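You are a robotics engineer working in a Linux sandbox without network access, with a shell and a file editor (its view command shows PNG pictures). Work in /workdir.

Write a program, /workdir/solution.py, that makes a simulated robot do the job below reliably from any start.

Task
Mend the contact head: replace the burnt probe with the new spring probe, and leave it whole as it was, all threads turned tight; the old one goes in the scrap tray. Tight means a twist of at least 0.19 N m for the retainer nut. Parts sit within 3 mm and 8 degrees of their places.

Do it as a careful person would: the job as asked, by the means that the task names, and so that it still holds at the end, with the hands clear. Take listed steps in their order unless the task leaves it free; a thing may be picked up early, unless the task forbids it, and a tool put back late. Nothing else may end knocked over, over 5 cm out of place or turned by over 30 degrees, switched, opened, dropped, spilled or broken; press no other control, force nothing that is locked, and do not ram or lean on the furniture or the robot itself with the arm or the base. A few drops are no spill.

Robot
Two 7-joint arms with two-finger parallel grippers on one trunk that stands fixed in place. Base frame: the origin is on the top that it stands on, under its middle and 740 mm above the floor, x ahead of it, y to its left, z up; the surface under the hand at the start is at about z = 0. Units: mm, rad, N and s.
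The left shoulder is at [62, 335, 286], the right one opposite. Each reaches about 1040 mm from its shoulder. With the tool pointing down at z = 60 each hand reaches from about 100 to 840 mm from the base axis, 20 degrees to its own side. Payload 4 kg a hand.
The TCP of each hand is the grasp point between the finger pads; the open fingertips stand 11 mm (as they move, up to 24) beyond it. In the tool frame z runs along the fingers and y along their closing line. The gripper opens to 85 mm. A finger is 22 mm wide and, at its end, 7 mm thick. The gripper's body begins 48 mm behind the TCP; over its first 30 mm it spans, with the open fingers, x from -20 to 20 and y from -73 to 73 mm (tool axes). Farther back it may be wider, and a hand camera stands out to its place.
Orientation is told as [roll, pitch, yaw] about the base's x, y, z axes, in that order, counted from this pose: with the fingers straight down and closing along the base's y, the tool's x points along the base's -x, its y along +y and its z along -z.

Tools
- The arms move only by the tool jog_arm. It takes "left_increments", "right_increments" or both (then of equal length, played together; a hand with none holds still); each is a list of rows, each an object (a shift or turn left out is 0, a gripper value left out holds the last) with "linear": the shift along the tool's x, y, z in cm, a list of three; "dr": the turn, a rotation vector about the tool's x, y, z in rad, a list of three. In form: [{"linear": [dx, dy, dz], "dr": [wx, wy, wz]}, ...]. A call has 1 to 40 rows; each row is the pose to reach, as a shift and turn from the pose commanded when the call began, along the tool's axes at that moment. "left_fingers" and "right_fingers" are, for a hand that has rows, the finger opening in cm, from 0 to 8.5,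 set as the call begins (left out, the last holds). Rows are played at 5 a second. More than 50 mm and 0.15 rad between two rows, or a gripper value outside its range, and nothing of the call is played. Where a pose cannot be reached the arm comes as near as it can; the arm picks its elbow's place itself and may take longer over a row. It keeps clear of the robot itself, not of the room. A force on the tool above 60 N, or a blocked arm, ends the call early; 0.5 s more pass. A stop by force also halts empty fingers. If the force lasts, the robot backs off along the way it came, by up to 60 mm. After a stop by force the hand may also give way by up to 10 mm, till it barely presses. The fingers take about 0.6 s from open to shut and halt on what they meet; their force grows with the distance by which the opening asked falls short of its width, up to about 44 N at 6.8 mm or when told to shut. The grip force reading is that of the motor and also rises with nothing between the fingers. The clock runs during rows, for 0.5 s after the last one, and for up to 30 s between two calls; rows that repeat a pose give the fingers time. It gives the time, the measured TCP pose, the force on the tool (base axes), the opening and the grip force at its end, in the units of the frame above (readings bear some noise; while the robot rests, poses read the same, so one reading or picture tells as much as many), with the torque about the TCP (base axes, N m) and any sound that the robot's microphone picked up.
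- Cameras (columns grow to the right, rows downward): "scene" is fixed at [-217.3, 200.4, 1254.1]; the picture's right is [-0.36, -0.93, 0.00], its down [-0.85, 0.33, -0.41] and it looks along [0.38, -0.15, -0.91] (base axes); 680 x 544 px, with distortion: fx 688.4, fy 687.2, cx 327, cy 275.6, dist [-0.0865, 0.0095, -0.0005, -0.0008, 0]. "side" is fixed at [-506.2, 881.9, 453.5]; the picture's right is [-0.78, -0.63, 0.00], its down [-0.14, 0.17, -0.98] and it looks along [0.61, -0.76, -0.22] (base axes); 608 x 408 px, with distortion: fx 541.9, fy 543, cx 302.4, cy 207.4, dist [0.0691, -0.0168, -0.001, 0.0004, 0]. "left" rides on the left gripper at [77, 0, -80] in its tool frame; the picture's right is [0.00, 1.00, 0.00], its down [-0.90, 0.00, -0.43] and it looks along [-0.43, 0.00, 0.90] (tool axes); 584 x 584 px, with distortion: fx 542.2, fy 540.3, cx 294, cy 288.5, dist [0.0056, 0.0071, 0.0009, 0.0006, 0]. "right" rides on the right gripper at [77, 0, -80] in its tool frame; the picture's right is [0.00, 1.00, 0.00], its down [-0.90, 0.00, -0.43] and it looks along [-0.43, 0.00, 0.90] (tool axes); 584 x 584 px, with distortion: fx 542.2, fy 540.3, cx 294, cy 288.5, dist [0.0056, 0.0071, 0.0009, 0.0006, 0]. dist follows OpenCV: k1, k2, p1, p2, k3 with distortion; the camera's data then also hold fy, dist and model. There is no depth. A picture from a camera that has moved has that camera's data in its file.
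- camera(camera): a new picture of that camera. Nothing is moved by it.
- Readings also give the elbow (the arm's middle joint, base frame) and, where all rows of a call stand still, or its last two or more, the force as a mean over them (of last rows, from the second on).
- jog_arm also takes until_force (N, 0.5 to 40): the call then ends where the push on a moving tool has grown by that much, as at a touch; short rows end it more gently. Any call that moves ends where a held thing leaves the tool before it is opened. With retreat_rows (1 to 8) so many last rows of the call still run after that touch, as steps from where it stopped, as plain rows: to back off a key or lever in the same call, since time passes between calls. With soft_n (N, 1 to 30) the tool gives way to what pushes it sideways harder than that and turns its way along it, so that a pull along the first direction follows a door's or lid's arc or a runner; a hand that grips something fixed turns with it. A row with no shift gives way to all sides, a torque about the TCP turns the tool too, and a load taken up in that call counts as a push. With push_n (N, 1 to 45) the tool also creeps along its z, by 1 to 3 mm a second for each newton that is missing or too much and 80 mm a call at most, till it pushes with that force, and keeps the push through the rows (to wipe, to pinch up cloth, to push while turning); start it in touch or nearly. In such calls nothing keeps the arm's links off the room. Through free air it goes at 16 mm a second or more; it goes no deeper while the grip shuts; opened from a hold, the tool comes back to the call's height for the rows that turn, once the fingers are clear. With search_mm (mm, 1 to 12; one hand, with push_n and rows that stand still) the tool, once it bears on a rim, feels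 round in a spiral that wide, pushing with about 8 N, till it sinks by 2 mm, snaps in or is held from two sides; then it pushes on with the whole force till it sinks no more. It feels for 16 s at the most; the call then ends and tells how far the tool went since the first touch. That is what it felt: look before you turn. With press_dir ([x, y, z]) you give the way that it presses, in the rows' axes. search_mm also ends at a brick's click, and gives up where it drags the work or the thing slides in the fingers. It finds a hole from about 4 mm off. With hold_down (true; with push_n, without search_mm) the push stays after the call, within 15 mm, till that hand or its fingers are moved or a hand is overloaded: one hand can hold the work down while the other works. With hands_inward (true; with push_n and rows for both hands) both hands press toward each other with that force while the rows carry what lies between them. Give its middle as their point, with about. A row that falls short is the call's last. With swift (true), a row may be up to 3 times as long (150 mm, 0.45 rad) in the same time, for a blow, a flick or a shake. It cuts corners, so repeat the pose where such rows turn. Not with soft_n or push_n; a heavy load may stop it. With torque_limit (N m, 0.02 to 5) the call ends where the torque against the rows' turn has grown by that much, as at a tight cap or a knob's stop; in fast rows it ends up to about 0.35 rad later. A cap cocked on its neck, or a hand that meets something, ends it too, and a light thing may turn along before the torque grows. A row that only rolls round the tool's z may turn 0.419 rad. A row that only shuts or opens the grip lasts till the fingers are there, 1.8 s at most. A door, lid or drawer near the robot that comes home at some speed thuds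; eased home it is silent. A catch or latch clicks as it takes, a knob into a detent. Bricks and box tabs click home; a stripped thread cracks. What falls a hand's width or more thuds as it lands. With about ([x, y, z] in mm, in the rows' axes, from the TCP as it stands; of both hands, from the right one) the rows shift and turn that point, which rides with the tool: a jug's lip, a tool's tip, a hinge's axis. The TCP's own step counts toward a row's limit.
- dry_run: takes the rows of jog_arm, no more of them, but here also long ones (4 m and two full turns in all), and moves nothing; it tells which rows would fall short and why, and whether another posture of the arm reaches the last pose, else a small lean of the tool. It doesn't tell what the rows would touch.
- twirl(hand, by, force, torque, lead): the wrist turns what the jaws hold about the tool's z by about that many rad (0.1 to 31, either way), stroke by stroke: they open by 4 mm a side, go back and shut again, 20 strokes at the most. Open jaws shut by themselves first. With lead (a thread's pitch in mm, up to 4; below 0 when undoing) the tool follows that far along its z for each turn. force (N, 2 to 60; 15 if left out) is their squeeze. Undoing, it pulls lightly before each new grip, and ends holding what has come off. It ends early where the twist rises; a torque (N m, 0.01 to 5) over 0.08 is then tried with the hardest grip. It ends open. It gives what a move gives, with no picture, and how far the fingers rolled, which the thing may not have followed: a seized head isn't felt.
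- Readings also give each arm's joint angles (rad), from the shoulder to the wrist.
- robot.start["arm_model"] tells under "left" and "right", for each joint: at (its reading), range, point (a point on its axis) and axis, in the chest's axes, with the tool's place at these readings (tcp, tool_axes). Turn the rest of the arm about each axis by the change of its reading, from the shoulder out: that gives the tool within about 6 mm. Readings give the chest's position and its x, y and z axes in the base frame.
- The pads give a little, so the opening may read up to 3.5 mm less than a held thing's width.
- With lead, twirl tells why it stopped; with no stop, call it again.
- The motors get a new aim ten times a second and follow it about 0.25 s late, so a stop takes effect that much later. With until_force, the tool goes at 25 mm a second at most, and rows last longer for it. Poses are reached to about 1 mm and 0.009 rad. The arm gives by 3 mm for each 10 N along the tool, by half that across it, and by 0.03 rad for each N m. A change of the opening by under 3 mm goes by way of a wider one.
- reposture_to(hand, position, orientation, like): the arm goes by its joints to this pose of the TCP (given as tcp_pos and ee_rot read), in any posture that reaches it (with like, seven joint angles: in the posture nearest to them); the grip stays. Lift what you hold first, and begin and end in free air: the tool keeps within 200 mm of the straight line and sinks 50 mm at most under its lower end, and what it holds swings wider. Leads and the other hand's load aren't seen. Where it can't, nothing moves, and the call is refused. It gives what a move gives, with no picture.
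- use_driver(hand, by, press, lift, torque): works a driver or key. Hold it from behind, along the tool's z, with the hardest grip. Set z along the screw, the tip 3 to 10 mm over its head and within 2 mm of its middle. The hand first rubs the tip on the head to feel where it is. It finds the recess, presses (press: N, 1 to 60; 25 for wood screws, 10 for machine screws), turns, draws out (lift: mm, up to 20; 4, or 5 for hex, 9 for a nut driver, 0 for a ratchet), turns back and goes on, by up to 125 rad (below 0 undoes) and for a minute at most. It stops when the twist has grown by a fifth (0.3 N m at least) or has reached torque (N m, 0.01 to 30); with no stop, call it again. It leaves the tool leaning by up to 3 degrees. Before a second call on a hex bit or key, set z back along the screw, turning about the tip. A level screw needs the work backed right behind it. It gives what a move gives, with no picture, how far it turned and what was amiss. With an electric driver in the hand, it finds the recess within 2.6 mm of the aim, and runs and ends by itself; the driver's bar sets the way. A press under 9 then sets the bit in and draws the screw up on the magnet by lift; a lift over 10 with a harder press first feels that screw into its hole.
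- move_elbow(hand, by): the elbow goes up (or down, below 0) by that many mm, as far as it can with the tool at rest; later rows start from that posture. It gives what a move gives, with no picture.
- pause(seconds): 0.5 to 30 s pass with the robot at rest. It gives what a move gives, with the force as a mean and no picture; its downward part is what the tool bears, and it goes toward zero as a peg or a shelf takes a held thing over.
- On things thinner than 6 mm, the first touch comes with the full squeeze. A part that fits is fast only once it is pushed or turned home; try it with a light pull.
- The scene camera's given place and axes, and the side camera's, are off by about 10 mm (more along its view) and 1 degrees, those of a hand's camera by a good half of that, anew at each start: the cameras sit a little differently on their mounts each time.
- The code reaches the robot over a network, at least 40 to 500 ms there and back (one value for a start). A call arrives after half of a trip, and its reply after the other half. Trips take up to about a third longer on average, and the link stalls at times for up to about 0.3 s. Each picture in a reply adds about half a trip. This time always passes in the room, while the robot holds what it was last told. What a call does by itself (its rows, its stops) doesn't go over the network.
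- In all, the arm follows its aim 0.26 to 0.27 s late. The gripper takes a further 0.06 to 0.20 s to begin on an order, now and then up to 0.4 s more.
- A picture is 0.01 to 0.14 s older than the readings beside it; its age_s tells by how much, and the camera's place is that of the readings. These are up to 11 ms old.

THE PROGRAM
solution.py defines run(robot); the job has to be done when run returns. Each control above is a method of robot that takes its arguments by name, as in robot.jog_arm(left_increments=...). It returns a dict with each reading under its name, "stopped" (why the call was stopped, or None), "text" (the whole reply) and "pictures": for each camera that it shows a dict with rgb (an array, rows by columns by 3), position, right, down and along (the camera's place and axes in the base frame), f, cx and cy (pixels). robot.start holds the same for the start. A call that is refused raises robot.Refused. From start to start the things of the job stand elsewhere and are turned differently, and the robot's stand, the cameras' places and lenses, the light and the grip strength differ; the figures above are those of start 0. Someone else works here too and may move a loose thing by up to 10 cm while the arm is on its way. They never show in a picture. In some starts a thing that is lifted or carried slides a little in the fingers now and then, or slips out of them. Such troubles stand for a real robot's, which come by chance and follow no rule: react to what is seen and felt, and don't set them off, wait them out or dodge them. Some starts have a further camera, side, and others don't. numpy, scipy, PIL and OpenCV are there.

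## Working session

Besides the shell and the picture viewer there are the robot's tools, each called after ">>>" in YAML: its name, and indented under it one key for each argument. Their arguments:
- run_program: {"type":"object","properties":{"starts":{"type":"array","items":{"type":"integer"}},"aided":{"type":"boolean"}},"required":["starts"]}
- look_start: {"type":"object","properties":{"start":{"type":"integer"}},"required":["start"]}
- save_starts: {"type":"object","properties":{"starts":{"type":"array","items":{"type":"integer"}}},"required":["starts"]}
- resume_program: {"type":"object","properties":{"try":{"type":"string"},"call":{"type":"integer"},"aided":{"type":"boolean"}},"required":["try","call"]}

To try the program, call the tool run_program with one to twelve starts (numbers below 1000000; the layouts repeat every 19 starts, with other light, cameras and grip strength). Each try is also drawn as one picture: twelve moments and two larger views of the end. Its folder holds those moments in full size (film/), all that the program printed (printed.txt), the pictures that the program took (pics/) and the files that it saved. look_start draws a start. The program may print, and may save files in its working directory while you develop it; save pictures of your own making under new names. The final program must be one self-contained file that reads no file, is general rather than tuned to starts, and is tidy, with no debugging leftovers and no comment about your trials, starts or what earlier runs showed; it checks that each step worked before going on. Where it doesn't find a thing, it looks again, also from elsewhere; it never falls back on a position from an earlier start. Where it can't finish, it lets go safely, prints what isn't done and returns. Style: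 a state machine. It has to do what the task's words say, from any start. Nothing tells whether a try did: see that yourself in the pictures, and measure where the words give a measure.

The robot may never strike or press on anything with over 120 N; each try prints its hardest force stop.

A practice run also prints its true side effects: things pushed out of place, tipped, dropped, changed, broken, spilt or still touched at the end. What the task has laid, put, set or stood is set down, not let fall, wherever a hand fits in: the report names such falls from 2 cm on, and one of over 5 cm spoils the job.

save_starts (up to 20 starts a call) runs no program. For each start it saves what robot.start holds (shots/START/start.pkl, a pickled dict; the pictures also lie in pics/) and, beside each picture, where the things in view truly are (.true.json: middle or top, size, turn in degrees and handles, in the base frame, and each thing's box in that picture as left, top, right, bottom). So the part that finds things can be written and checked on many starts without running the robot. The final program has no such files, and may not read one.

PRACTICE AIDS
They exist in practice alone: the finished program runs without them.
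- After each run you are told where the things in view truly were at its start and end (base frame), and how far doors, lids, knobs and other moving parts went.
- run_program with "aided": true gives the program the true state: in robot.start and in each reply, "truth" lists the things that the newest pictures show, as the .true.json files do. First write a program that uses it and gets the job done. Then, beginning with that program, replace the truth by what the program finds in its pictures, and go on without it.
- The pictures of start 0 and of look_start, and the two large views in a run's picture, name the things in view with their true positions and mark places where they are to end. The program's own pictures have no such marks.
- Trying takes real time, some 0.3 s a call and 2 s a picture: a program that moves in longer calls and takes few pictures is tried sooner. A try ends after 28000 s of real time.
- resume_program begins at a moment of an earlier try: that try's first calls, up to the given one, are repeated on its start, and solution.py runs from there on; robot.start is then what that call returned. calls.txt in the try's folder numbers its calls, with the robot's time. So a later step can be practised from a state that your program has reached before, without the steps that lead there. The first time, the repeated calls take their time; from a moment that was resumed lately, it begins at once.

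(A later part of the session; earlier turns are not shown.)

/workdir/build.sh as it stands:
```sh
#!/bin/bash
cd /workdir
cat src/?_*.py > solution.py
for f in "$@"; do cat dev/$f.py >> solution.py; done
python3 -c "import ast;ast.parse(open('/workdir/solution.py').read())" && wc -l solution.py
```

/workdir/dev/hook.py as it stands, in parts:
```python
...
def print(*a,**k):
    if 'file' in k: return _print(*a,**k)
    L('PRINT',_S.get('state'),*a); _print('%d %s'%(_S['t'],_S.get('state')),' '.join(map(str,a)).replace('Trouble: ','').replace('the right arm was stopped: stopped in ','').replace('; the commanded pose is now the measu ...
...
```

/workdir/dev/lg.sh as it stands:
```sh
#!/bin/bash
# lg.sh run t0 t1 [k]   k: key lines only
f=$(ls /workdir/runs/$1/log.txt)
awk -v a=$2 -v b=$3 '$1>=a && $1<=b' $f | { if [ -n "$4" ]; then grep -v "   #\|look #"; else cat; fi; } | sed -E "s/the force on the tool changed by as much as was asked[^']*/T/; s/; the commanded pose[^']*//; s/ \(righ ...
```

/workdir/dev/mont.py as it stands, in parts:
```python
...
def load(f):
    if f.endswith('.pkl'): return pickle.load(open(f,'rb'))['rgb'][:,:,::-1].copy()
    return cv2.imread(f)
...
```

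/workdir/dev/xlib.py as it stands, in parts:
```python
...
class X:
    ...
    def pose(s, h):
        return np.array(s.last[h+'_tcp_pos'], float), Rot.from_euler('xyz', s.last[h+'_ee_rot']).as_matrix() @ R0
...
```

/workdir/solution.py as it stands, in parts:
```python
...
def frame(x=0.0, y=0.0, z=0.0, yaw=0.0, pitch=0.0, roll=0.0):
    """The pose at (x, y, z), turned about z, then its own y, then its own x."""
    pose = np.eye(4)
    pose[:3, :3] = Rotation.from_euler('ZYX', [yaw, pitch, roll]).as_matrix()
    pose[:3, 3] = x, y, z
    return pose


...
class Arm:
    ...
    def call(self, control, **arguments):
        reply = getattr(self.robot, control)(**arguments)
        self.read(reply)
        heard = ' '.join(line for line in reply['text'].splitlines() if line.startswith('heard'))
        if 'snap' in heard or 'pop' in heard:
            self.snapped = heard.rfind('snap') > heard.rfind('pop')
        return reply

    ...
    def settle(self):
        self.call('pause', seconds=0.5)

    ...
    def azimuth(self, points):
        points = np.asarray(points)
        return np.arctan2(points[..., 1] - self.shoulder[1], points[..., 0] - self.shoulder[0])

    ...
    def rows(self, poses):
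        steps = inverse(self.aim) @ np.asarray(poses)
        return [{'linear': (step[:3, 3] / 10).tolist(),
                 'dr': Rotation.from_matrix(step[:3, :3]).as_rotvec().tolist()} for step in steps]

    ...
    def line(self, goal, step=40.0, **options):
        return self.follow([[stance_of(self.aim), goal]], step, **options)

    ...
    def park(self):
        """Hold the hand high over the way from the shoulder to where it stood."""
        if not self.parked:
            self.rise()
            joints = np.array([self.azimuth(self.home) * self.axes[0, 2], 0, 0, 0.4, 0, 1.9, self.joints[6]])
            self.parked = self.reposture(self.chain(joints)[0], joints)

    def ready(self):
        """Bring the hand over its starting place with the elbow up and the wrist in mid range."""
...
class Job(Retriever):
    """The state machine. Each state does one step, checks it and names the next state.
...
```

```bash
cd /workdir; dev/lg.sh 019_start101 90 640 k | grep -v "match" | cut -c1-170 | head -40; dev/lg.sh 019_start101 440 490 | cut -c1-200; dev/lg.sh 019_start105 330 480 k | grep "confirm\|spot"
```

```text
 95.4 DROP guard at [470.2 -10.4 173. ]
 97.7 PRINT remove_guard Trouble: dropped on purpose.
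 97.7 STATE recover (share 0.89)
 113.8 feel_top 90.39999999999999
 125.4 feel_top 90.49999999999999
 149.8 LOCATE guard ok ([461.9, -98.4, 20.0], -16, 90) TRUE ([461.0, -97.0, 20.0], -17.0, 90, [0.0, 40.0])
 177.6 feel_top 39.80000000000001
 177.6 TUMBLE guard
 177.6 pinches (383, array([[ 528.33, -117.9 , 23.06, -0.27, -0.66]]), np.float64(84.0))
 225.1 TUMBLED True ([631.4, -135.6, 73.0], 0, 90)
 255.2 LOCATE guard ok ([635.2, -134.2, 73.0], 178, 90) TRUE ([635.0, -134.0, 73.0], -151.0, 90, [0.0, 146.0])
 255.2 TUMBLE guard
 255.2 pinches (6, array([[ 621.13, -141.47, 139.57, -2.66, -0.88]]), np.float64(62.0))
 303.8 TUMBLED RAISED None
 303.8 PRINT recover Trouble: the right arm was stopped: stopped in row 23: the held thing left the tool
 303.8 STATE recover (share 1.00)
 332.5 LOCATE guard ok ([673.8, -199.9, 31.0], 144, 0) TRUE ([674.0, -200.0, 31.0], 144.0, 0, [0.0, 62.0])
 365.8 feel_top 29.700000000000003
 365.8 TUMBLE guard
 365.8 pinches (231, array([[ 659.66, -190.59, 57.45, 5.65, 0.66]]), np.float64(62.0))
 382.4 TUMBLED RAISED ([673.5, -200.7, 31.0], 144, 180)
 382.4 PRINT recover Trouble: the fingers did not close on the guard.
 382.4 STATE recover (share 1.00)
 416.6 LOCATE guard ok ([768.1, -232.2, 31.0], 144, 180) TRUE ([769.0, -232.0, 31.0], 144.0, 0, [0.0, 62.0])
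 446.3 feel_top 61.6245592478417
 446.3 TUMBLE guard
 446.3 pinches (166, array([[ 785.43, -244.35, 46.87, -0.63, 0.2 ]]), np.float64(62.0))
 477.0 TUMBLED RAISED None
 477.0 PRINT recover Trouble: the guard did not come to rest where it should.
 477.0 STATE recover (share 0.99)
 488.3 PRINT recover Trouble: the guard did not come to rest where it should.
 488.3 STATE recover (share 0.99)
 536.8 LOCATE guard ok ([563.4, -135.7, 31.0], -171, 0) TRUE ([564.0, -135.0, 31.0], -171.0, 0, [0.0, 62.0])
 570.4 feel_top 61.70000000000002
 570.4 STATE remove_guard (share 1.00)
 570.4 STATE remove_nut (share 1.00)
 440.1 #195 {n: 14, uf: 4} [763.0, -239.3, 99.9] [0.94 0.45] w 0.0 q [ 0.97 -0.13 1.16] 
 443.1 #196 {n: 32, uf: 3} [762.6, -240.3, 88.2] [0.94 0.45] w 0.0 q [ 0.99 -0.14 1.17] [stopped in row 12: T]
 446.3 #198 {n: 7} [762.9, -239.3, 158.9] [0.94 0.45] w 0.0 q [ 0.91 -0.13 1.11] 
 446.3 feel_top 61.6245592478417
 446.3 TUMBLE guard
 446.3 pinches (166, array([[ 785.43, -244.35, 46.87, -0.63, 0.2 ]]), np.float64(62.0))
 450.4 #199 {n: 15, fingers: 6.2} [784.4, -243.4, 117.7] [-0.63 0.2 ] w 61.9 q [ 1.13 0.52 -0.67] 
 451.7 #200 move_elbow {by: 200} [785.3, -244.0, 117.7] [-0.63 0.2 ] w 61.9 q [ 1.11 0.36 -0.72] [OOR: row 1]
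 452.6 #201 {n: 1} [785.2, -243.9, 117.3] [-0.63 0.2 ] w 61.9 q [ 1.11 0.36 -0.72] 
 457.7 #203 {n: 17, uf: 6} [784.9, -243.4, 46.4] [-0.63 0.2 ] w 61.9 q [ 1.18 0.35 -0.73] 
 460.0 #205 {n: 3} [785.1, -244.2, 46.6] [-0.63 0.2 ] w 61.9 q [ 1.18 0.35 -0.72] 
 463.1 #207 {n: 1, fingers: 0.0} [785.6, -244.3, 47.6] [-0.63 0.2 ] w 40.0 F [-1.2, 0.3, 3.7] q [ 1.18 0.35 -0.72] 
 466.2 #209 {n: 7, uf: 20} [785.9, -243.9, 63.5] [-0.63 0.2 ] IN[-0.6 0.3 -0.2] tilt 0 w 40.0 q [ 1.16 0.35 -0.72] 
 467.6 #210 {n: 4} [785.2, -244.2, 77.6] [-0.63 0.2 ] IN[-0.2 -0.4 -0. ] tilt 0 w 40.0 q [ 1.15 0.35 -0.72] 
 472.6 #211 {n: 12} [544.3, -210.3, 97.9] [-1.41 0.21] IN[-2.4 -0.2 37.5] tilt 0 w 39.6 q [ 0.76 0.61 -1.51] 
 474.1 #212 move_elbow {by: 200} [544.6, -210.3, 97.7] [-1.41 0.21] IN[-2.4 0.1 37.3] tilt 0 w 39.6 q [ 0.71 0.28 -1.75] [OOR: row 1]
 475.6 #213 {n: 10, uf: 4} [545.5, -210.5, 84.7] [-1.41 0.21] IN[-3.6 -0.2 37.1] tilt 0 w 39.6 q [ 0.73 0.28 -1.75] [stopped in row 5: T]
 477.0 TUMBLED RAISED None
 477.0 PRINT recover Trouble: the guard did not come to rest where it should.
 477.0 STATE recover (share 0.99)
 479.5 #216 {n: 4, uf: 20} [545.1, -210.4, 91.0] [-1.41 0.21] IN[ 0.6 0.5 17.8] tilt 0 w 39.6 q [ 0.72 0.29 -1.75] 
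 481.0 #217 {n: 4} [544.9, -211.5, 105.1] [-1.41 0.21] IN[ 0.6 -0.7 17.9] tilt 0 w 39.6 q [ 0.7 0.29 -1.74] 
 484.8 #218 {n: 5} [491.0, -209.8, 118.9] [-1.42 0.2 ] IN[ 0.7 0.4 17.9] tilt 0 w 39.6 q [ 0.59 0.3 -1.79] 
 487.2 #219 {n: 10, uf: 4} [491.1, -209.8, 84.8] [-1.42 0.2 ] IN[ 1.8 -0.2 18. ] tilt 0 w 39.6 q [ 0.65 0.3 -1.79] [stopped in row 9: T]
 488.3 PRINT recover Trouble: the guard did not come to rest where it should.
 488.3 STATE recover (share 0.99)
 344.6 confirm nut ok ([398.2, 192.3, 11.5], -87, 0) share 1.00 TRUE ([398.0, 192.0, 12.0], -68.0, 0, [0.0, 23.0])
 423.9 spot scrap tray True [ 310.28 -220.47 0. 89.95] score 0.98 share 1.00 TRUE ([310.0, -220.0, 15.0], -90.0, 0, [0.0, 30.0])
 465.1 confirm burnt probe ok ([310.7, -220.0, 27.0], -79, 0) share 0.88 TRUE ([311.0, -220.0, 27.0], -75.0, 0, [4.0, 50.0])
 469.2 spot scrap tray True [ 309.72 -219.85 0. 89.97] score 0.98 share 1.00 TRUE ([310.0, -220.0, 15.0], -90.0, 0, [0.0, 30.0])
 475.5 confirm new probe ok ([230.1, 186.9, 23.0], -11, 0) share 0.93 TRUE ([230.0, 187.0, 23.0], -124.0, 0, [0.0, 46.0])
```

```bash
cd /workdir; dev/lg.sh 019_start99 1400 1440 | cut -c1-200; echo; grep -c "reposture_to.*IN\[" runs/01[589]_*/log.txt | grep -v ":0"; for f in runs/01[589]_*/log.txt; do awk -v f=$f '/STATE/{s=$3} /reposture_to.*IN\[/{print f, $1, s}' $f; done | awk '{print $3}' | sort | uniq -c
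```

```text
1402.2 #478 {n: 13, fingers: 8.5} [683.6, -184.3, 204.9] [ 2.37 -0.29] w 85.1 q [ 0.71 0.72 -0.76] 
1404.1 #479 move_elbow {by: 200} [683.4, -184.0, 205.0] [ 2.37 -0.29] w 85.1 q [ 0.66 0.39 -0.97] [OOR: row 1]
1405.5 look #481 [ 683.3 -183.8 204.9 2.37 -0.29]
1410.0 #482 {n: 13, fingers: 8.5} [656.3, -215.6, 189.6] [-2.71 -0.48] w 85.1 q [0.57 0.64 0.59] 
1411.6 #483 move_elbow {by: 200} [656.3, -216.0, 189.3] [-2.71 -0.48] w 85.1 q [0.56 0.55 0.47] [OOR: row 1]
1413.0 look #485 [ 656.3 -216. 189.1 -2.71 -0.48]
1413.0 match burnt probe 5 ([750.3, -173.0, 23.0], 85, 0) 0.49
1413.0 LOCATE burnt probe ok ([750.3, -173.0, 23.0], 85, 0) TRUE ([750.0, -173.0, 23.0], -120.0, 0, [0.0, 46.0])
1413.0 STATE scrap_burnt_probe (share 0.49)
1426.6 #486 {n: 16, fingers: 8.5} [467.0, -267.8, 296.8] [2. 0.15] w 85.1 q [ 0.2 1.32 -0.6 ] 
1428.3 #487 move_elbow {by: 200} [467.0, -268.1, 296.8] [2. 0.15] w 85.1 q [ 0.14 1.06 -0.69] [OOR: row 1]
1429.7 look #489 [ 467. -268.1 296.6 2. 0.15]
1429.7 spot scrap tray False [819.19 10.11 0. -0.01] score 0.11 share 0.00 TRUE None
1434.9 #490 {n: 8, fingers: 8.5} [681.4, -293.0, 400.6] [1.61 0.3 ] w 85.1 q [ 0.58 0.98 -1. ] 
1437.5 #491 move_elbow {by: 200} [681.4, -293.2, 401.0] [1.61 0.3 ] w 85.1 q [ 0.48 0.27 -1.21] [OOR: row 1]
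1438.9 look #493 [ 681.4 -293.2 400.9 1.61 0.3 ]
1438.9 spot scrap tray False [819.19 10.11 0. -0.01] score 0.22 share 0.00 TRUE None

runs/015_start73/log.txt:1
runs/015_start74/log.txt:1
runs/015_start75/log.txt:1
runs/015_start76/log.txt:1
runs/015_start77/log.txt:2
runs/015_start78/log.txt:1
runs/015_start79/log.txt:1
runs/015_start80/log.txt:1
runs/015_start81/log.txt:1
runs/015_start82/log.txt:1
runs/015_start83/log.txt:1
runs/015_start84/log.txt:2
runs/018_start85/log.txt:1
runs/018_start86/log.txt:1
runs/018_start87/log.txt:1
runs/018_start89/log.txt:1
runs/018_start90/log.txt:1
runs/018_start91/log.txt:1
runs/018_start92/log.txt:1
runs/018_start93/log.txt:1
runs/018_start94/log.txt:1
runs/018_start95/log.txt:1
runs/018_start96/log.txt:1
runs/019_start100/log.txt:1
runs/019_start101/log.txt:1
runs/019_start102/log.txt:1
runs/019_start103/log.txt:1
runs/019_start105/log.txt:1
runs/019_start106/log.txt:2
runs/019_start107/log.txt:1
runs/019_start108/log.txt:1
runs/019_start97/log.txt:1
runs/019_start98/log.txt:1
      1 fit_new_probe
      1 recover
     33 remove_nut
      1 scrap_burnt_probe
```

```bash
cd /workdir; dev/lg.sh 019_start99 1355 1403 | cut -c1-220; dev/lg.sh 019_start99 1440 1580 | grep -v "spot\|look" | cut -c1-160 | head -30
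```

```text
1357.3 #457 {n: 20} [745.8, -192.3, 83.8] [1.37 0.79] IN[-0.4 0.1 0.3] tilt 1 w 11.7 q [ 1.2 0.7 -1.07] 
1359.3 #458 move_elbow {by: 200} [745.7, -192.0, 83.6] [1.37 0.79] IN[-0.5 0.3 -0. ] tilt 1 w 11.7 q [ 1.14 0.33 -1.12] [OOR: row 1]
1362.3 #459 {n: 10, uf: 4} [745.6, -193.5, 45.8] [1.37 0.79] IN[-0.3 0.3 0.5] tilt 1 w 11.7 q [ 1.2 0.32 -1.07] 
1365.3 #460 {n: 27, uf: 3} [746.2, -193.1, 35.1] [1.37 0.79] IN[-0.9 -0.2 0.3] tilt 1 w 11.7 q [ 1.22 0.31 -1.06] [stopped in row 10: T]
1368.3 #462 {n: 1, fingers: 3.4} [746.2, -193.0, 35.0] [1.37 0.79] w 34.4 q [ 1.22 0.31 -1.06] 
1372.1 #464 {n: 7} [746.0, -193.0, 105.9] [1.37 0.79] w 34.4 q [ 1.11 0.34 -1.15] 
1372.1 TUMBLED True ([750.2, -172.7, 23.0], -101, 0)
1374.1 #465 {n: 5} [746.2, -191.2, 221.9] [1.37 0.79] w 34.4 q [ 0.98 0.38 -1.33] 
1377.6 #466 {n: 12, fingers: 8.5} [716.6, -180.9, 328.8] [0.22 0.44] w 85.1 q [ 0.69 0.98 -2.73] 
1379.8 #467 move_elbow {by: 200} [716.5, -180.5, 329.2] [0.22 0.44] w 85.1 q [ 0.59 0.46 -2.94] [OOR: row 1]
1381.2 look #469 [ 716. -180. 328.8 0.22 0.44]
1381.2 match burnt probe 1 ([750.4, -172.9, 23.0], -16, 0) 0.37
1386.0 #470 {n: 20, fingers: 8.5} [733.6, -202.7, 221.4] [-0.27 0.3 ] w 85.1 q [ 1.32 1.96 -3.06] [OOR: row 7 (row 7: joint 7 at its end (1 is at the shoulder); shor]
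1387.4 #471 move_elbow {by: 200} [733.6, -202.6, 222.3] [-0.28 0.3 ] w 85.1 q [ 1.28 1.87 -3.06] [OOR: row 1]
1388.8 look #473 [ 733.7 -202.7 221.9 -0.28 0.3 ]
1393.3 #474 {n: 13, fingers: 8.5} [694.9, -180.3, 211.9] [1. 0.22] w 85.1 q [ 1.31 1.89 -1.52] 
1396.3 #475 move_elbow {by: 200} [695.1, -181.4, 211.4] [1. 0.22] w 85.1 q [ 0.75 0.96 -1.85] 
1397.8 look #477 [ 695. -181. 211.3 1. 0.22]
1402.2 #478 {n: 13, fingers: 8.5} [683.6, -184.3, 204.9] [ 2.37 -0.29] w 85.1 q [ 0.71 0.72 -0.76] 
1443.3 #494 {n: 11, fingers: 8.5} [443.1, -491.9, 316.0] [2.22 0.09] w 85.1 q [ 0.25 0.34 -0.13] 
1449.0 #497 {n: 9, fingers: 8.5} [226.4, -461.1, 212.6] [2.48 0.03] w 85.1 q [-0.07 0.43 0.32] 
1455.9 #500 {n: 16, fingers: 8.5} [652.9, -520.3, 416.1] [1.7 0.27] w 85.1 q [ 0.65 0.25 -0.86] 
1462.8 #503 {n: 12, fingers: 8.5} [798.7, -335.3, 455.9] [1.35 0.41] w 85.1 q [ 0.93 0.29 -1.67] [OOR: row 8 (row 8: joint 4 at its end (1 is at the shoulder); 
1467.2 #506 {n: 3} [797.3, -335.1, 457.0] [1.35 0.41] w 85.1 q [ 0.92 0.29 -1.66] 
1477.1 #507 reposture_to {} [194.6, -32.1, 329.7] [1.14 0.44] w 85.1 q [-0.26 -0.04 0.03] 
1478.7 #508 {n: 3, fingers: 8.5} [194.9, -32.3, 328.8] [1.14 0.44] w 85.1 q [-0.26 -0.04 0.03] 
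1483.1 #511 {n: 3} [194.8, -32.2, 330.2] [1.14 0.44] w 85.1 q [-0.26 -0.04 0.03] 
1488.1 #512 reposture_to {} [407.4, -485.6, 329.9] [-0.42 0.44] w 85.1 q [-0.12 0.05 0.01] 
1489.7 #513 {n: 3, fingers: 8.5} [407.4, -485.1, 329.1] [-0.42 0.44] w 85.1 q [-0.12 0.04 -0.01] 
1491.2 NO WAY [200.64 215.65 328.76 1.32 0.44]
1491.2 NO WAY [218.25 215.37 328.76 1.82 0.44]
1491.2 NO WAY [185.32 224.34 328.76 0.82 0.44]
1499.1 #516 {n: 24, fingers: 8.5} [224.3, -282.7, 328.2] [1.99 0.44] w 85.1 q [-0.17 0.11 2.34] 
1508.3 #519 {n: 24, fingers: 8.5} [643.0, -730.0, 328.7] [-0.6 0.44] w 85.1 q [0.72 0.72 0.28] 
1510.5 #520 move_elbow {by: 200} [642.7, -729.2, 326.7] [-0.6 0.44] w 85.1 q [0.69 0.5 0.2 ] [OOR: row 1]
1518.1 #523 {n: 19, fingers: 8.5} [174.2, -504.3, 328.2] [0.15 0.44] w 85.1 q [-0.27 0.14 1.83] 
1519.5 PRINT scrap_burnt_probe Trouble: the scrap tray is not to be seen.
1519.5 STATE recover (share 0.00)
1523.6 #527 {n: 1, fingers: 8.5} [174.2, -504.6, 328.2] [0.15 0.44] w 85.1 q [-0.27 0.14 1.83] 
1526.7 #529 {n: 3} [174.3, -504.6, 330.0] [0.15 0.44] w 85.1 q [-0.27 0.14 1.83] 
1533.2 #530 reposture_to {} [715.3, -180.1, 329.7] [0.22 0.44] w 85.1 q [ 0.58 -0.02 -0.01] 
1534.8 #531 {n: 3, fingers: 8.5} [715.4, -180.5, 328.7] [0.22 0.44] w 85.1 q [ 0.57 -0.02 -0.01] 
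1536.2 match burnt probe 1 ([750.8, -173.2, 23.0], -77, 0) 0.35
1543.1 #534 {n: 20, fingers: 8.5} [745.0, -218.9, 159.0] [-1.73 -0.15] w 85.1 q [ 1.06 0.26 -1.73] 
1548.9 #537 {n: 13, fingers: 8.5} [761.2, -177.1, 166.6] [-0.43 0.1 ] w 85.1 q [ 1.11 0.14 -0.64] 
1554.8 #540 {n: 13, fingers: 8.5} [757.3, -164.2, 167.0] [0.87 0.1 ] w 85.1 q [ 1.11 -0.09 0.65] 
1560.7 #543 {n: 13, fingers: 8.5} [724.9, -135.5, 158.4] [ 2.17 -0.15] w 85.1 q [ 1.07 -0.21 1.75] 
1562.1 match burnt probe 5 ([750.8, -173.1, 23.0], -137, 0) 0.5
1562.1 LOCATE burnt probe ok ([750.8, -173.1, 23.0], -137, 0) TRUE ([750.0, -173.0, 23.0], -120.0, 0, [0.0, 46.0])
```

```bash
cd /workdir; grep -h "jog_arm.*out of reach" runs/01[3-9]_*/log.txt | wc -l; grep "jog_arm.*out of reach" runs/01[3-9]_*/log.txt | sed -E "s/right hand out of reach, approached as far as the arm can/OOR/; s/ +/ /g; s/'//g; s/ F \[[^]]*\] Mz [-0-9.]*//; s/runs.//; s/.log.txt//" | cut -c1-220 | head -40; ls runs/019_start99; grep -rl "out of reach" runs/00*/* 2>/dev/null | head; python3 -c "
import pickle;s=pickle.load(open('/workdir/shots/0/start.pkl','rb'));print(s['arm_model']['right']['range'])"
```

```text
64
014_start69: 458.8 #129 jog_arm {n: 15, until_force: 4} [305.0, -246.7, 71.7] [1.42 0.44] IN[-0.4 -0.2 -0.5] tilt 14 w 12.2 q [ 0.58 -0.71 2.04] [OOR: row 11 (row 11: joint 4 at its end (1 is at the shoulder); sh]
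014_start71: 468.6 #127 jog_arm {n: 18, until_force: 4} [302.3, -147.5, 119.3] [1.2 0.44] IN[ 0.4 -0.1 0. ] tilt 25 w 12.0 q [ 0.8 -1.5 -0.75] [OOR: row 5 (row 5: joint 4 at its end (1 is at the shoulder); shor]
014_start71: 470.9 #128 jog_arm {n: 27, until_force: 3} [304.3, -147.3, 110.9] [1.2 0.43] IN[0.1 0. 0.5] tilt 24 w 12.0 q [ 0.86 -1.5 -0.8 ] [OOR: row 7 (row 7: joint 4 at its end (1 is at the shoulder); shor]
014_start71: 602.9 #184 jog_arm {n: 18, until_force: 4} [302.5, -146.2, 114.5] [1.2 0.44] IN[-0.2 -0.1 -0.3] tilt 25 w 11.6 q [ 0.84 -1.5 -0.78] [OOR: row 5 (row 5: joint 4 at its end (1 is at the shoulder); shor]
014_start71: 605.2 #185 jog_arm {n: 27, until_force: 3} [303.6, -146.0, 107.2] [1.2 0.43] IN[-0.5 0. 0.2] tilt 24 w 11.6 q [ 0.89 -1.5 -0.8 ] [OOR: row 7 (row 7: joint 4 at its end (1 is at the shoulder); shor]
014_start71: 733.2 #241 jog_arm {n: 18, until_force: 4} [303.7, -146.4, 118.3] [1.2 0.44] IN[ 0.1 -0.2 0.4] tilt 25 w 11.6 q [ 0.36 -0.82 1.66] [OOR: row 3 (row 3: joint 4 at its end (1 is at the shoulder); shor]
014_start71: 741.1 #242 jog_arm {n: 27, until_force: 3} [305.7, -146.1, 103.4] [1.2 0.44] IN[-0.2 -0. 0.3] tilt 25 w 11.6 q [ 0.93 -1.5 -0.83] [OOR: row 12 (row 12: joint 4 at its end (1 is at the shoulder); sh]
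014_start71: 859.1 #294 jog_arm {n: 18, until_force: 4} [302.5, -146.3, 114.3] [1.2 0.44] IN[-0.1 0.1 -0.4] tilt 25 w 12.1 q [ 0.39 -0.83 1.58] [OOR: row 4 (row 4: joint 4 at its end (1 is at the shoulder); shor]
014_start71: 867.2 #295 jog_arm {n: 27, until_force: 3} [304.5, -145.8, 97.3] [1.2 0.43] IN[-0.4 0.4 -0.6] tilt 24 w 12.1 q [ 0.95 -1.49 -0.83] [OOR: row 13 (row 13: joint 4 at its end (1 is at the shoulder); sh]
014_start71: 990.9 #351 jog_arm {n: 18, until_force: 4} [301.3, -146.5, 126.7] [1.2 0.44] IN[-0.1 -0.2 -0.4] tilt 25 w 11.5 q [ 0.34 -0.93 1.21] [OOR: row 3 (row 3: joint 4 at its end (1 is at the shoulder); shor]
014_start71: 997.6 #352 jog_arm {n: 27, until_force: 3} [302.6, -146.1, 114.9] [1.2 0.43] IN[-0.5 -0.2 -0.4] tilt 25 w 11.5 q [ 0.83 -1.5 -0.78] [OOR: row 10 (row 10: joint 4 at its end (1 is at the shoulder); sh]
014_start71:1125.5 #408 jog_arm {n: 18, until_force: 4} [301.0, -146.7, 118.8] [1.19 0.43] IN[ 0.4 0.1 -0.2] tilt 25 w 12.0 q [ 0.81 -1.51 -0.76] [OOR: row 4 (row 4: joint 4 at its end (1 is at the shoulder); shor]
014_start71:1128.0 #409 jog_arm {n: 27, until_force: 3} [303.3, -147.3, 110.3] [1.2 0.43] IN[-0.2 0. 0.1] tilt 25 w 12.0 q [ 0.86 -1.49 -0.81] [OOR: row 8 (row 8: joint 4 at its end (1 is at the shoulder); shor]
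014_start71:1249.2 #463 jog_arm {n: 18, until_force: 4} [302.5, -145.9, 117.9] [1.2 0.44] IN[-0.5 0.1 0.1] tilt 25 w 12.1 q [ 0.39 -0.91 1.04] [OOR: row 4 (row 4: joint 4 at its end (1 is at the shoulder); shor]
014_start71:1256.2 #464 jog_arm {n: 27, until_force: 3} [303.5, -145.2, 104.7] [1.2 0.43] IN[-0. 0.1 0.1] tilt 25 w 12.1 q [ 0.9 -1.49 -0.82] [OOR: row 10 (row 10: joint 4 at its end (1 is at the shoulder); sh]
014_start71:1380.9 #521 jog_arm {n: 18, until_force: 4} [303.3, -145.2, 115.9] [1.2 0.44] IN[-0.3 0.3 0.7] tilt 25 w 11.8 q [ 0.39 -0.87 1.3 ] [OOR: row 4 (row 4: joint 4 at its end (1 is at the shoulder); shor]
014_start71:1388.4 #522 jog_arm {n: 27, until_force: 3} [304.5, -146.1, 100.6] [1.2 0.44] IN[-0.3 0.2 0.3] tilt 25 w 11.8 q [ 0.94 -1.5 -0.84] [OOR: row 11 (row 11: joint 4 at its end (1 is at the shoulder); sh]
014_start71:1509.1 #575 jog_arm {n: 18, until_force: 4} [302.2, -145.9, 113.4] [1.2 0.43] IN[-0.6 -0.2 0.3] tilt 25 w 11.9 q [ 0.39 -0.82 1.58] [OOR: row 4 (row 4: joint 4 at its end (1 is at the shoulder); shor]
014_start71:1513.8 #576 jog_arm {n: 27, until_force: 3} [303.7, -145.8, 97.8] [1.2 0.43] IN[-0.3 0.2 -0.2] tilt 24 w 11.9 q [ 0.96 -1.5 -0.84] [OOR: row 12 (row 12: joint 4 at its end (1 is at the shoulder); sh]
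014_start71:1638.7 #628 jog_arm {n: 18, until_force: 4} [303.7, -145.7, 103.2] [1.2 0.44] IN[-0.5 0.4 -0.1] tilt 25 w 12.2 q [ 0.47 -0.88 0.1 ] [OOR: row 6 (row 6: joint 4 at its end (1 is at the shoulder); shor]
014_start71:1642.2 #629 jog_arm {n: 27, until_force: 3} [304.9, -144.8, 89.2] [1.2 0.43] IN[-0.3 0.2 -0.1] tilt 24 w 11.6 q [ 1.02 -1.5 -0.86] [OOR: row 11 (row 11: joint 4 at its end (1 is at the shoulder); sh]
014_start71:1774.6 #686 jog_arm {n: 18, until_force: 4} [301.7, -146.2, 122.5] [1.2 0.43] IN[ 0.1 -0.4 -0.1] tilt 25 w 11.7 q [ 0.78 -1.5 -0.72] [OOR: row 4 (row 4: joint 4 at its end (1 is at the shoulder); shor]
014_start71:1777.1 #687 jog_arm {n: 27, until_force: 3} [303.7, -146.0, 112.9] [1.2 0.44] IN[-0.3 -0.3 0.2] tilt 25 w 11.7 q [ 0.85 -1.5 -0.8 ] [OOR: row 8 (row 8: joint 4 at its end (1 is at the shoulder); shor]
014_start71:1914.7 #746 jog_arm {n: 18, until_force: 4} [302.2, -146.4, 115.3] [1.2 0.43] IN[-0.5 0.5 0.3] tilt 24 w 12.4 q [ 0.83 -1.5 -0.76] [OOR: row 5 (row 5: joint 4 at its end (1 is at the shoulder); shor]
014_start71:1917.2 #747 jog_arm {n: 27, until_force: 3} [303.4, -146.3, 106.2] [1.2 0.43] IN[0.3 0.1 0.6] tilt 24 w 12.4 q [ 0.9 -1.5 -0.81] [OOR: row 8 (row 8: joint 4 at its end (1 is at the shoulder); shor]
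014_start71:2053.6 #806 jog_arm {n: 18, until_force: 4} [302.9, -145.4, 107.5] [1.2 0.43] IN[-0.4 -0. 0. ] tilt 24 w 11.6 q [ 0.89 -1.5 -0.81] [OOR: row 6 (row 6: joint 4 at its end (1 is at the shoulder); shor]
014_start71:2056.1 #807 jog_arm {n: 27, until_force: 3} [304.7, -144.9, 98.6] [1.2 0.43] IN[0. 0.2 0.3] tilt 24 w 11.6 q [ 0.96 -1.5 -0.84] [OOR: row 8 (row 8: joint 4 at its end (1 is at the shoulder); shor]
014_start71:2183.5 #861 jog_arm {n: 18, until_force: 4} [303.1, -147.3, 114.7] [1.2 0.44] IN[ 0.1 -0.4 0.3] tilt 25 w 12.0 q [ 0.38 -0.82 1.58] [OOR: row 3 (row 3: joint 4 at its end (1 is at the shoulder); shor]
014_start71:2188.1 #862 jog_arm {n: 27, until_force: 3} [303.0, -145.1, 100.3] [1.2 0.43] IN[ 0.2 -0.2 -0.1] tilt 24 w 12.0 q [ 0.94 -1.5 -0.83] [OOR: row 12 (row 12: joint 4 at its end (1 is at the shoulder); sh]
014_start71:2321.5 #921 jog_arm {n: 18, until_force: 4} [303.4, -147.7, 111.7] [1.2 0.44] IN[-0.6 -0.3 -0.3] tilt 25 w 12.0 q [ 0.41 -0.84 1.49] [OOR: row 4 (row 4: joint 4 at its end (1 is at the shoulder); shor]
014_start71:2326.2 #922 jog_arm {n: 27, until_force: 3} [304.9, -147.0, 96.4] [1.2 0.44] IN[-0.5 0.1 0.6] tilt 25 w 12.0 q [ 0.98 -1.5 -0.82] [OOR: row 12 (row 12: joint 4 at its end (1 is at the shoulder); sh]
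014_start71:2482.7 #989 jog_arm {n: 18, until_force: 4} [290.1, -132.7, 107.3] [1.26 0.43] IN[-0.8 -0.4 -0. ] tilt 24 w 11.6 q [ 0.48 -0.96 -0.01] [OOR: row 5 (row 5: joint 4 at its end (1 is at the shoulder); shor]
014_start71:2485.9 #990 jog_arm {n: 27, until_force: 3} [290.8, -132.1, 94.0] [1.26 0.43] IN[-0.2 -0.2 -0.1] tilt 24 w 11.6 q [ 0.99 -1.5 -0.83] [OOR: row 10 (row 10: joint 4 at its end (1 is at the shoulder); sh]
014_start71:2618.0 #1047 jog_arm {n: 18, until_force: 4} [299.6, -147.7, 130.5] [1.2 0.44] IN[ 0.1 -0.6 0.4] tilt 25 w 12.0 q [ 0.29 -0.86 1.46] [OOR: row 2 (row 2: joint 4 at its end (1 is at the shoulder); shor]
014_start71:2625.2 #1048 jog_arm {n: 27, until_force: 3} [301.9, -145.2, 117.2] [1.2 0.43] IN[ 0.1 0.3 -0. ] tilt 25 w 12.0 q [ 0.81 -1.5 -0.78] [OOR: row 11 (row 11: joint 4 at its end (1 is at the shoulder); sh]
014_start71:2757.0 #1102 jog_arm {n: 18, until_force: 4} [302.0, -146.7, 117.5] [1.2 0.43] IN[ 0.4 0.1 -0.1] tilt 25 w 11.8 q [ 0.81 -1.5 -0.77] [OOR: row 5 (row 5: joint 4 at its end (1 is at the shoulder); shor]
014_start71:2759.7 #1103 jog_arm {n: 27, until_force: 3} [303.6, -145.8, 107.1] [1.2 0.42] IN[-0.7 -0.1 0.1] tilt 25 w 11.8 q [ 0.88 -1.49 -0.83] [OOR: row 9 (row 9: joint 4 at its end (1 is at the shoulder); shor]
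014_start71:2903.0 #1164 jog_arm {n: 18, until_force: 4} [287.7, -131.4, 118.6] [1.27 0.44] IN[-0.4 0.3 -0.5] tilt 25 w 12.1 q [ 0.81 -1.5 -0.73] [OOR: row 4 (row 4: joint 4 at its end (1 is at the shoulder); shor]
014_start71:2905.5 #1165 jog_arm {n: 27, until_force: 3} [289.2, -130.3, 108.9] [1.27 0.43] IN[-0.6 -0.1 -0.3] tilt 24 w 12.1 q [ 0.87 -1.5 -0.8 ] [OOR: row 8 (row 8: joint 4 at its end (1 is at the shoulder); shor]
014_start71:3033.9 #1219 jog_arm {n: 18, until_force: 4} [301.6, -148.2, 119.4] [1.2 0.44] IN[-0.3 -0.4 0.1] tilt 25 w 11.8 q [ 0.39 -0.92 1.18] [OOR: row 3 (row 3: joint 4 at its end (1 is at the shoulder); shor]
calls.txt
film
film.png
log.txt
pics
pics.pkl
printed.txt
solution.py
runs/002_start9/x003_v2.pkl
runs/002_start9/x004_v3.pkl
runs/002_start9/x005_v4.pkl
runs/002_start9/x006_v5.pkl
runs/005_start9/x013_b_down.pkl
[[-3.05433, 3.05433], [-2.19911, 2.19911], [-3.05433, 3.05433], [0.03491, 2.53073], [-3.05433, 3.05433], [-2.04204, 2.04204], [-3.05433, 3.05433]]
```

```bash
cd /workdir; grep "jog_arm.*out of reach" runs/01[3-9]_*/log.txt | cut -d: -f1 | uniq -c; grep "jog_arm.*out of reach" runs/01[5-9]_*/log.txt | sed -E "s/right hand out of reach, approached as far as the arm can/OOR/; s/ +/ /g; s/'//g; s/ F \[[^]]*\] Mz [-0-9.]*//; s/runs.//; s/.log.txt//" | cut -c1-220; grep -ah -o "right hand out of reach.\{0,400\}" runs/002_start9/x003_v2.pkl runs/005_start9/x013_b_down.pkl | head -3 | cut -c1-400
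```

```text
      1 runs/014_start69/log.txt
     40 runs/014_start71/log.txt
      4 runs/015_start77/log.txt
      1 runs/015_start79/log.txt
      1 runs/019_start102/log.txt
     14 runs/019_start106/log.txt
      3 runs/019_start99/log.txt
015_start77: 741.4 #245 jog_arm {n: 5} [110.3, 210.3, 247.2] [-2.72 0.91] w 34.3 q [ 1.24 -0.91 1.96] [OOR: row 1 (row 1: joint 6 at its end (1 is at the shoulder); shor]
015_start77: 898.4 #310 jog_arm {n: 9} [101.5, 197.4, 120.5] [2.74 0.02] IN[ 0.6 0.3 -0.4] tilt 90 w 11.8 q [ 0.7 -0.15 1.18] [OOR: row 2 (row 2: the arm would meet the other arm; short by 15.0]
015_start77:1240.4 #462 jog_arm {n: 5} [199.0, 359.9, 195.4] [1.57 0.01] w 8.2 q [1.25 0.04 0.21] [OOR: row 3 (row 3: joint 4 at its end (1 is at the shoulder); shor]
015_start77:1242.5 #463 jog_arm {n: 5} [198.3, 357.9, 206.6] [1.57 0.01] w 8.2 q [1.23 0.06 0.21] [OOR: row 1 (row 1: joint 4 at its end (1 is at the shoulder); shor]
015_start79: 180.5 #87 jog_arm {n: 4} [731.8, -136.0, 208.3] [-0. 0.01] w 62.5 q [ 1.24 0.36 -0.28] [OOR: row 2 (row 2: joint 4 at its end (1 is at the shoulder); shor]
019_start102:1446.2 #550 jog_arm {n: 6, fingers: 0.0} [39.1, 208.0, 164.9] [-3.12 -0.43] w 0.0 q [ 0.73 -0.1 1.08] [OOR: row 4 (row 4: the arm would meet the other arm; short by 11.0]
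019_start106: 675.6 #233 jog_arm {n: 7} [390.2, 279.5, 261.4] [ 2.96 -0.15] w 85.2 q [ 1.18 -0.37 1.87] [OOR: row 4 (row 4: joint 4 at its end (1 is at the shoulder); shor]
019_start106: 732.0 #257 jog_arm {n: 7} [390.0, 279.6, 261.3] [ 2.96 -0.15] w 85.2 q [ 1.17 -0.15 1.87] [OOR: row 4 (row 4: joint 4 at its end (1 is at the shoulder); shor]
019_start106: 788.7 #281 jog_arm {n: 7} [389.2, 279.4, 265.0] [ 2.96 -0.15] w 85.2 q [ 1.16 -0.03 1.87] [OOR: row 4 (row 4: joint 4 at its end (1 is at the shoulder); shor]
019_start106: 969.4 #355 jog_arm {n: 7} [483.0, 216.9, 266.6] [ 2.79 -0.15] w 85.1 q [ 1.17 -0.23 1.87] [OOR: row 4 (row 4: joint 4 at its end (1 is at the shoulder); shor]
019_start106:1013.8 #373 jog_arm {n: 7} [481.8, 215.8, 269.8] [ 2.8 -0.15] w 85.1 q [ 1.15 -0.23 1.87] [OOR: row 4 (row 4: joint 4 at its end (1 is at the shoulder); shor]
019_start106:1058.4 #391 jog_arm {n: 7} [482.3, 216.4, 268.4] [ 2.8 -0.15] w 85.1 q [ 1.16 -0.22 1.87] [OOR: row 4 (row 4: joint 4 at its end (1 is at the shoulder); shor]
019_start106:1134.4 #425 jog_arm {n: 5} [542.4, 171.1, 219.1] [2.25 0. ] w 0.0 q [ 1.24 -0.58 1.44] [OOR: row 1 (row 1: joint 4 at its end (1 is at the shoulder); shor]
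019_start106:1332.5 #511 jog_arm {n: 7} [444.4, 248.3, 258.0] [ 2.86 -0.15] w 84.9 q [ 1.16 -0.41 1.84] [OOR: row 3 (row 3: joint 4 at its end (1 is at the shoulder); shor]
019_start106:1389.4 #535 jog_arm {n: 7} [443.7, 249.3, 258.0] [ 2.86 -0.15] w 84.9 q [ 1.17 -0.09 1.87] [OOR: row 3 (row 3: joint 4 at its end (1 is at the shoulder); shor]
019_start106:1446.2 #559 jog_arm {n: 7} [444.5, 248.0, 259.0] [ 2.86 -0.15] w 84.9 q [ 1.17 -0.15 1.87] [OOR: row 3 (row 3: joint 4 at its end (1 is at the shoulder); shor]
019_start106:1562.2 #608 jog_arm {n: 7} [444.1, 247.0, 263.3] [ 2.86 -0.16] w 85.2 q [1.16 0.02 1.87] [OOR: row 4 (row 4: joint 4 at its end (1 is at the shoulder); shor]
019_start106:1619.7 #632 jog_arm {n: 7} [443.8, 248.6, 258.1] [ 2.87 -0.15] w 85.2 q [ 1.18 -0.1 1.87] [OOR: row 3 (row 3: joint 4 at its end (1 is at the shoulder); shor]
019_start106:1677.3 #656 jog_arm {n: 7} [444.3, 248.0, 259.6] [ 2.86 -0.15] w 85.2 q [ 1.17 -0.13 1.87] [OOR: row 3 (row 3: joint 4 at its end (1 is at the shoulder); shor]
019_start106:2049.1 #807 jog_arm {n: 7} [200.3, 336.1, 311.9] [2.01 0.11] w 84.8 q [ 1.08 -0.19 0.64] [OOR: row 5 (row 5: joint 4 at its end (1 is at the shoulder); shor]
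019_start99:1097.2 #357 jog_arm {n: 7} [749.8, -58.5, 179.2] [1.42 0.23] w 38.4 q [ 1.29 -0.06 1.09] [OOR: row 5 (row 5: joint 4 at its end (1 is at the shoulder); shor]
019_start99:1386.0 #470 jog_arm {n: 20, fingers: 8.5} [733.6, -202.7, 221.4] [-0.27 0.3 ] w 85.1 q [ 1.32 1.96 -3.06] [OOR: row 7 (row 7: joint 7 at its end (1 is at the shoulder); shor]
019_start99:1462.8 #503 jog_arm {n: 12, fingers: 8.5} [798.7, -335.3, 455.9] [1.35 0.41] w 85.1 q [ 0.93 0.29 -1.67] [OOR: row 8 (row 8: joint 4 at its end (1 is at the shoulder); shor]
right hand out of reach, approached as far as the arm can: row 14 (row 14: joint 6, 7 at its end (1 is at the shoulder); short by 1.0 mm and 0.07 rad)
right hand out of reach, approached as far as the arm can
right hand out of reach, approached as far as the arm can: row 5 (row 5: joint 4 at its end (1 is at the shoulder); short by 10.0 mm and 0.0 rad)
```

```bash
cd /workdir; ./build.sh; cat >> solution.py <<'E'

def run(robot):
    j=Job(robot); a=j.arm; j.idle.park(); a.ready()
    print('joints',a.joints)
    az=a.azimuth(a.stance); goal=np.r_[a.shoulder[:2]+680*np.array([np.cos(az),np.sin(az)]),300,az,0.5]
    a.line(goal); print(a.stance,a.joints)
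    r=a.call('jog_arm',right_increments=a.rows([frame(z=45*k)@a.aim for k in range(1,9)])); print(r['text'],r['stopped']); print(a.stance)
    a.settle(); print(a.stance); a.aim=a.pose.copy()
    r=a.call('jog_arm',right_increments=a.rows([frame(z=-45)@a.aim]*3)); a.settle(); print(r['text'][:200]); print(a.stance)
E
```

```text
2060 solution.py
```

>>> run_program:
  starts: [99]
  aided: true

```text
start 99: the program ran to its end; ended at 24 s after 7 calls; force stops 0; side effects: none; picture: runs/020_start99/film.png
truly, at the start (base frame, mm): spring probe middle [518.0, -10.0, 55.0], turned 0.0 degrees; spring probe middle [544.0, -10.0, 55.0], turned 0.0 degrees; spring probe middle [442.0, -47.0, 23.0], turned -100.0 degrees; spring probe middle [622.0, -10.0, 55.0], turned 0.0 degrees; probe retainer middle [570.0, -10.0, 67.0], turned 0.0 degrees; retainer nut middle [570.0, -10.0, 83.0], turned 0.0 degrees; probe guard middle [570.0, -10.0, 71.0], turned 0.0 degrees; burnt probe middle [596.0, -10.0, 55.0], turned 0.0 degrees; scrap tray top [820.0, 10.0, 4.0], turned 0.0 degrees; spares block middle [360.0, -10.0, 8.0], turned 0.0 degrees; leaflet middle [683.0, 230.0, 133.0], turned 6.0 degrees
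truly, at the end (base frame, mm): spring probe middle [518.0, -10.0, 55.0], turned 0.0 degrees; spring probe middle [544.0, -10.0, 55.0], turned 0.0 degrees; spring probe middle [442.0, -47.0, 23.0], turned -100.0 degrees; spring probe middle [622.0, -10.0, 55.0], turned 0.0 degrees; probe retainer middle [570.0, -10.0, 67.0], turned 0.0 degrees; retainer nut middle [570.0, -10.0, 83.0], turned 0.0 degrees; probe guard middle [570.0, -10.0, 71.0], turned 0.0 degrees; burnt probe middle [596.0, -10.0, 55.0], turned 0.0 degrees; scrap tray top [820.0, 10.0, 4.0], turned 0.0 degrees
joints [ 0.412  0.222 -0.016  1.37   0.003  1.55   0.002]
[ 6.7950000e+02 -4.9100000e+01  3.0100000e+02  4.2654975e-01
  4.9900084e-01] [ 0.414  0.565 -0.017  1.223  0.01   0.853 -0.003]
time: 18.7
left_tcp_pos: [381.8, 184.3, 790.2]
left_ee_rot: [-0.541, -0.675, 0.342]
left_force: [0.2, -0.3, 0.4]
left_moment: [-0.02, 0.0, 0.0]
left_width: 85.4
left_grasp_force: 0.0
left_joint angles: [0.271, 0.012, -0.157, 0.379, 0.005, 1.913, 2.571]
left_elbow: [65.4, 332.7, 706.3]
right_tcp_pos: [678.4, -49.1, 524.3]
right_ee_rot: [-0.002, 0.504, -2.721]
right_force: [0.3, -0.2, 0.0]
right_moment: [-0.03, -0.02, 0.03]
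right_width: 85.2
right_grasp_force: 0.0
right_joint angles: [0.424, 0.792, 0.014, 0.03, -0.016, 1.815, -0.002]
right_elbow: [335.0, -210.4, 581.3]
right hand out of reach, approached as far as the arm can: row 6 (row 6: joint 4 at its end (1 is at the shoulder); short by 45.0 mm and 0.0 rad)
right joints allow a turn about the tool's z of: [2.967, -2.967]
chest position: [-0.1, 0.1, 285.9]
chest axes: [[1.0, 0.0, 0.0], [0.0, 1.0, 0.0], [0.0, 0.0, 1.0]] None
[ 6.78400000e+02 -4.91000000e+01  5.24300000e+02  4.21558519e-01
  5.04000846e-01]
[ 6.78400000e+02 -4.91000000e+01  5.24400000e+02  4.21558519e-01
  5.04000846e-01]
time: 22.4
left_tcp_pos: [381.7, 184.3, 790.2]
left_ee_rot: [-0.541, -0.677, 0.342]
left_force: [0.2, 0.2, -0.1]
left_mean force: [-0.1, -0.23, 0.12]
left_moment: [-0.02, -0.02, 0.03]
left_width: 85.4
[ 6.79800000e+02 -4.80000000e+01  4.80000000e+02  4.21556767e-01
  5.03000845e-01]
```

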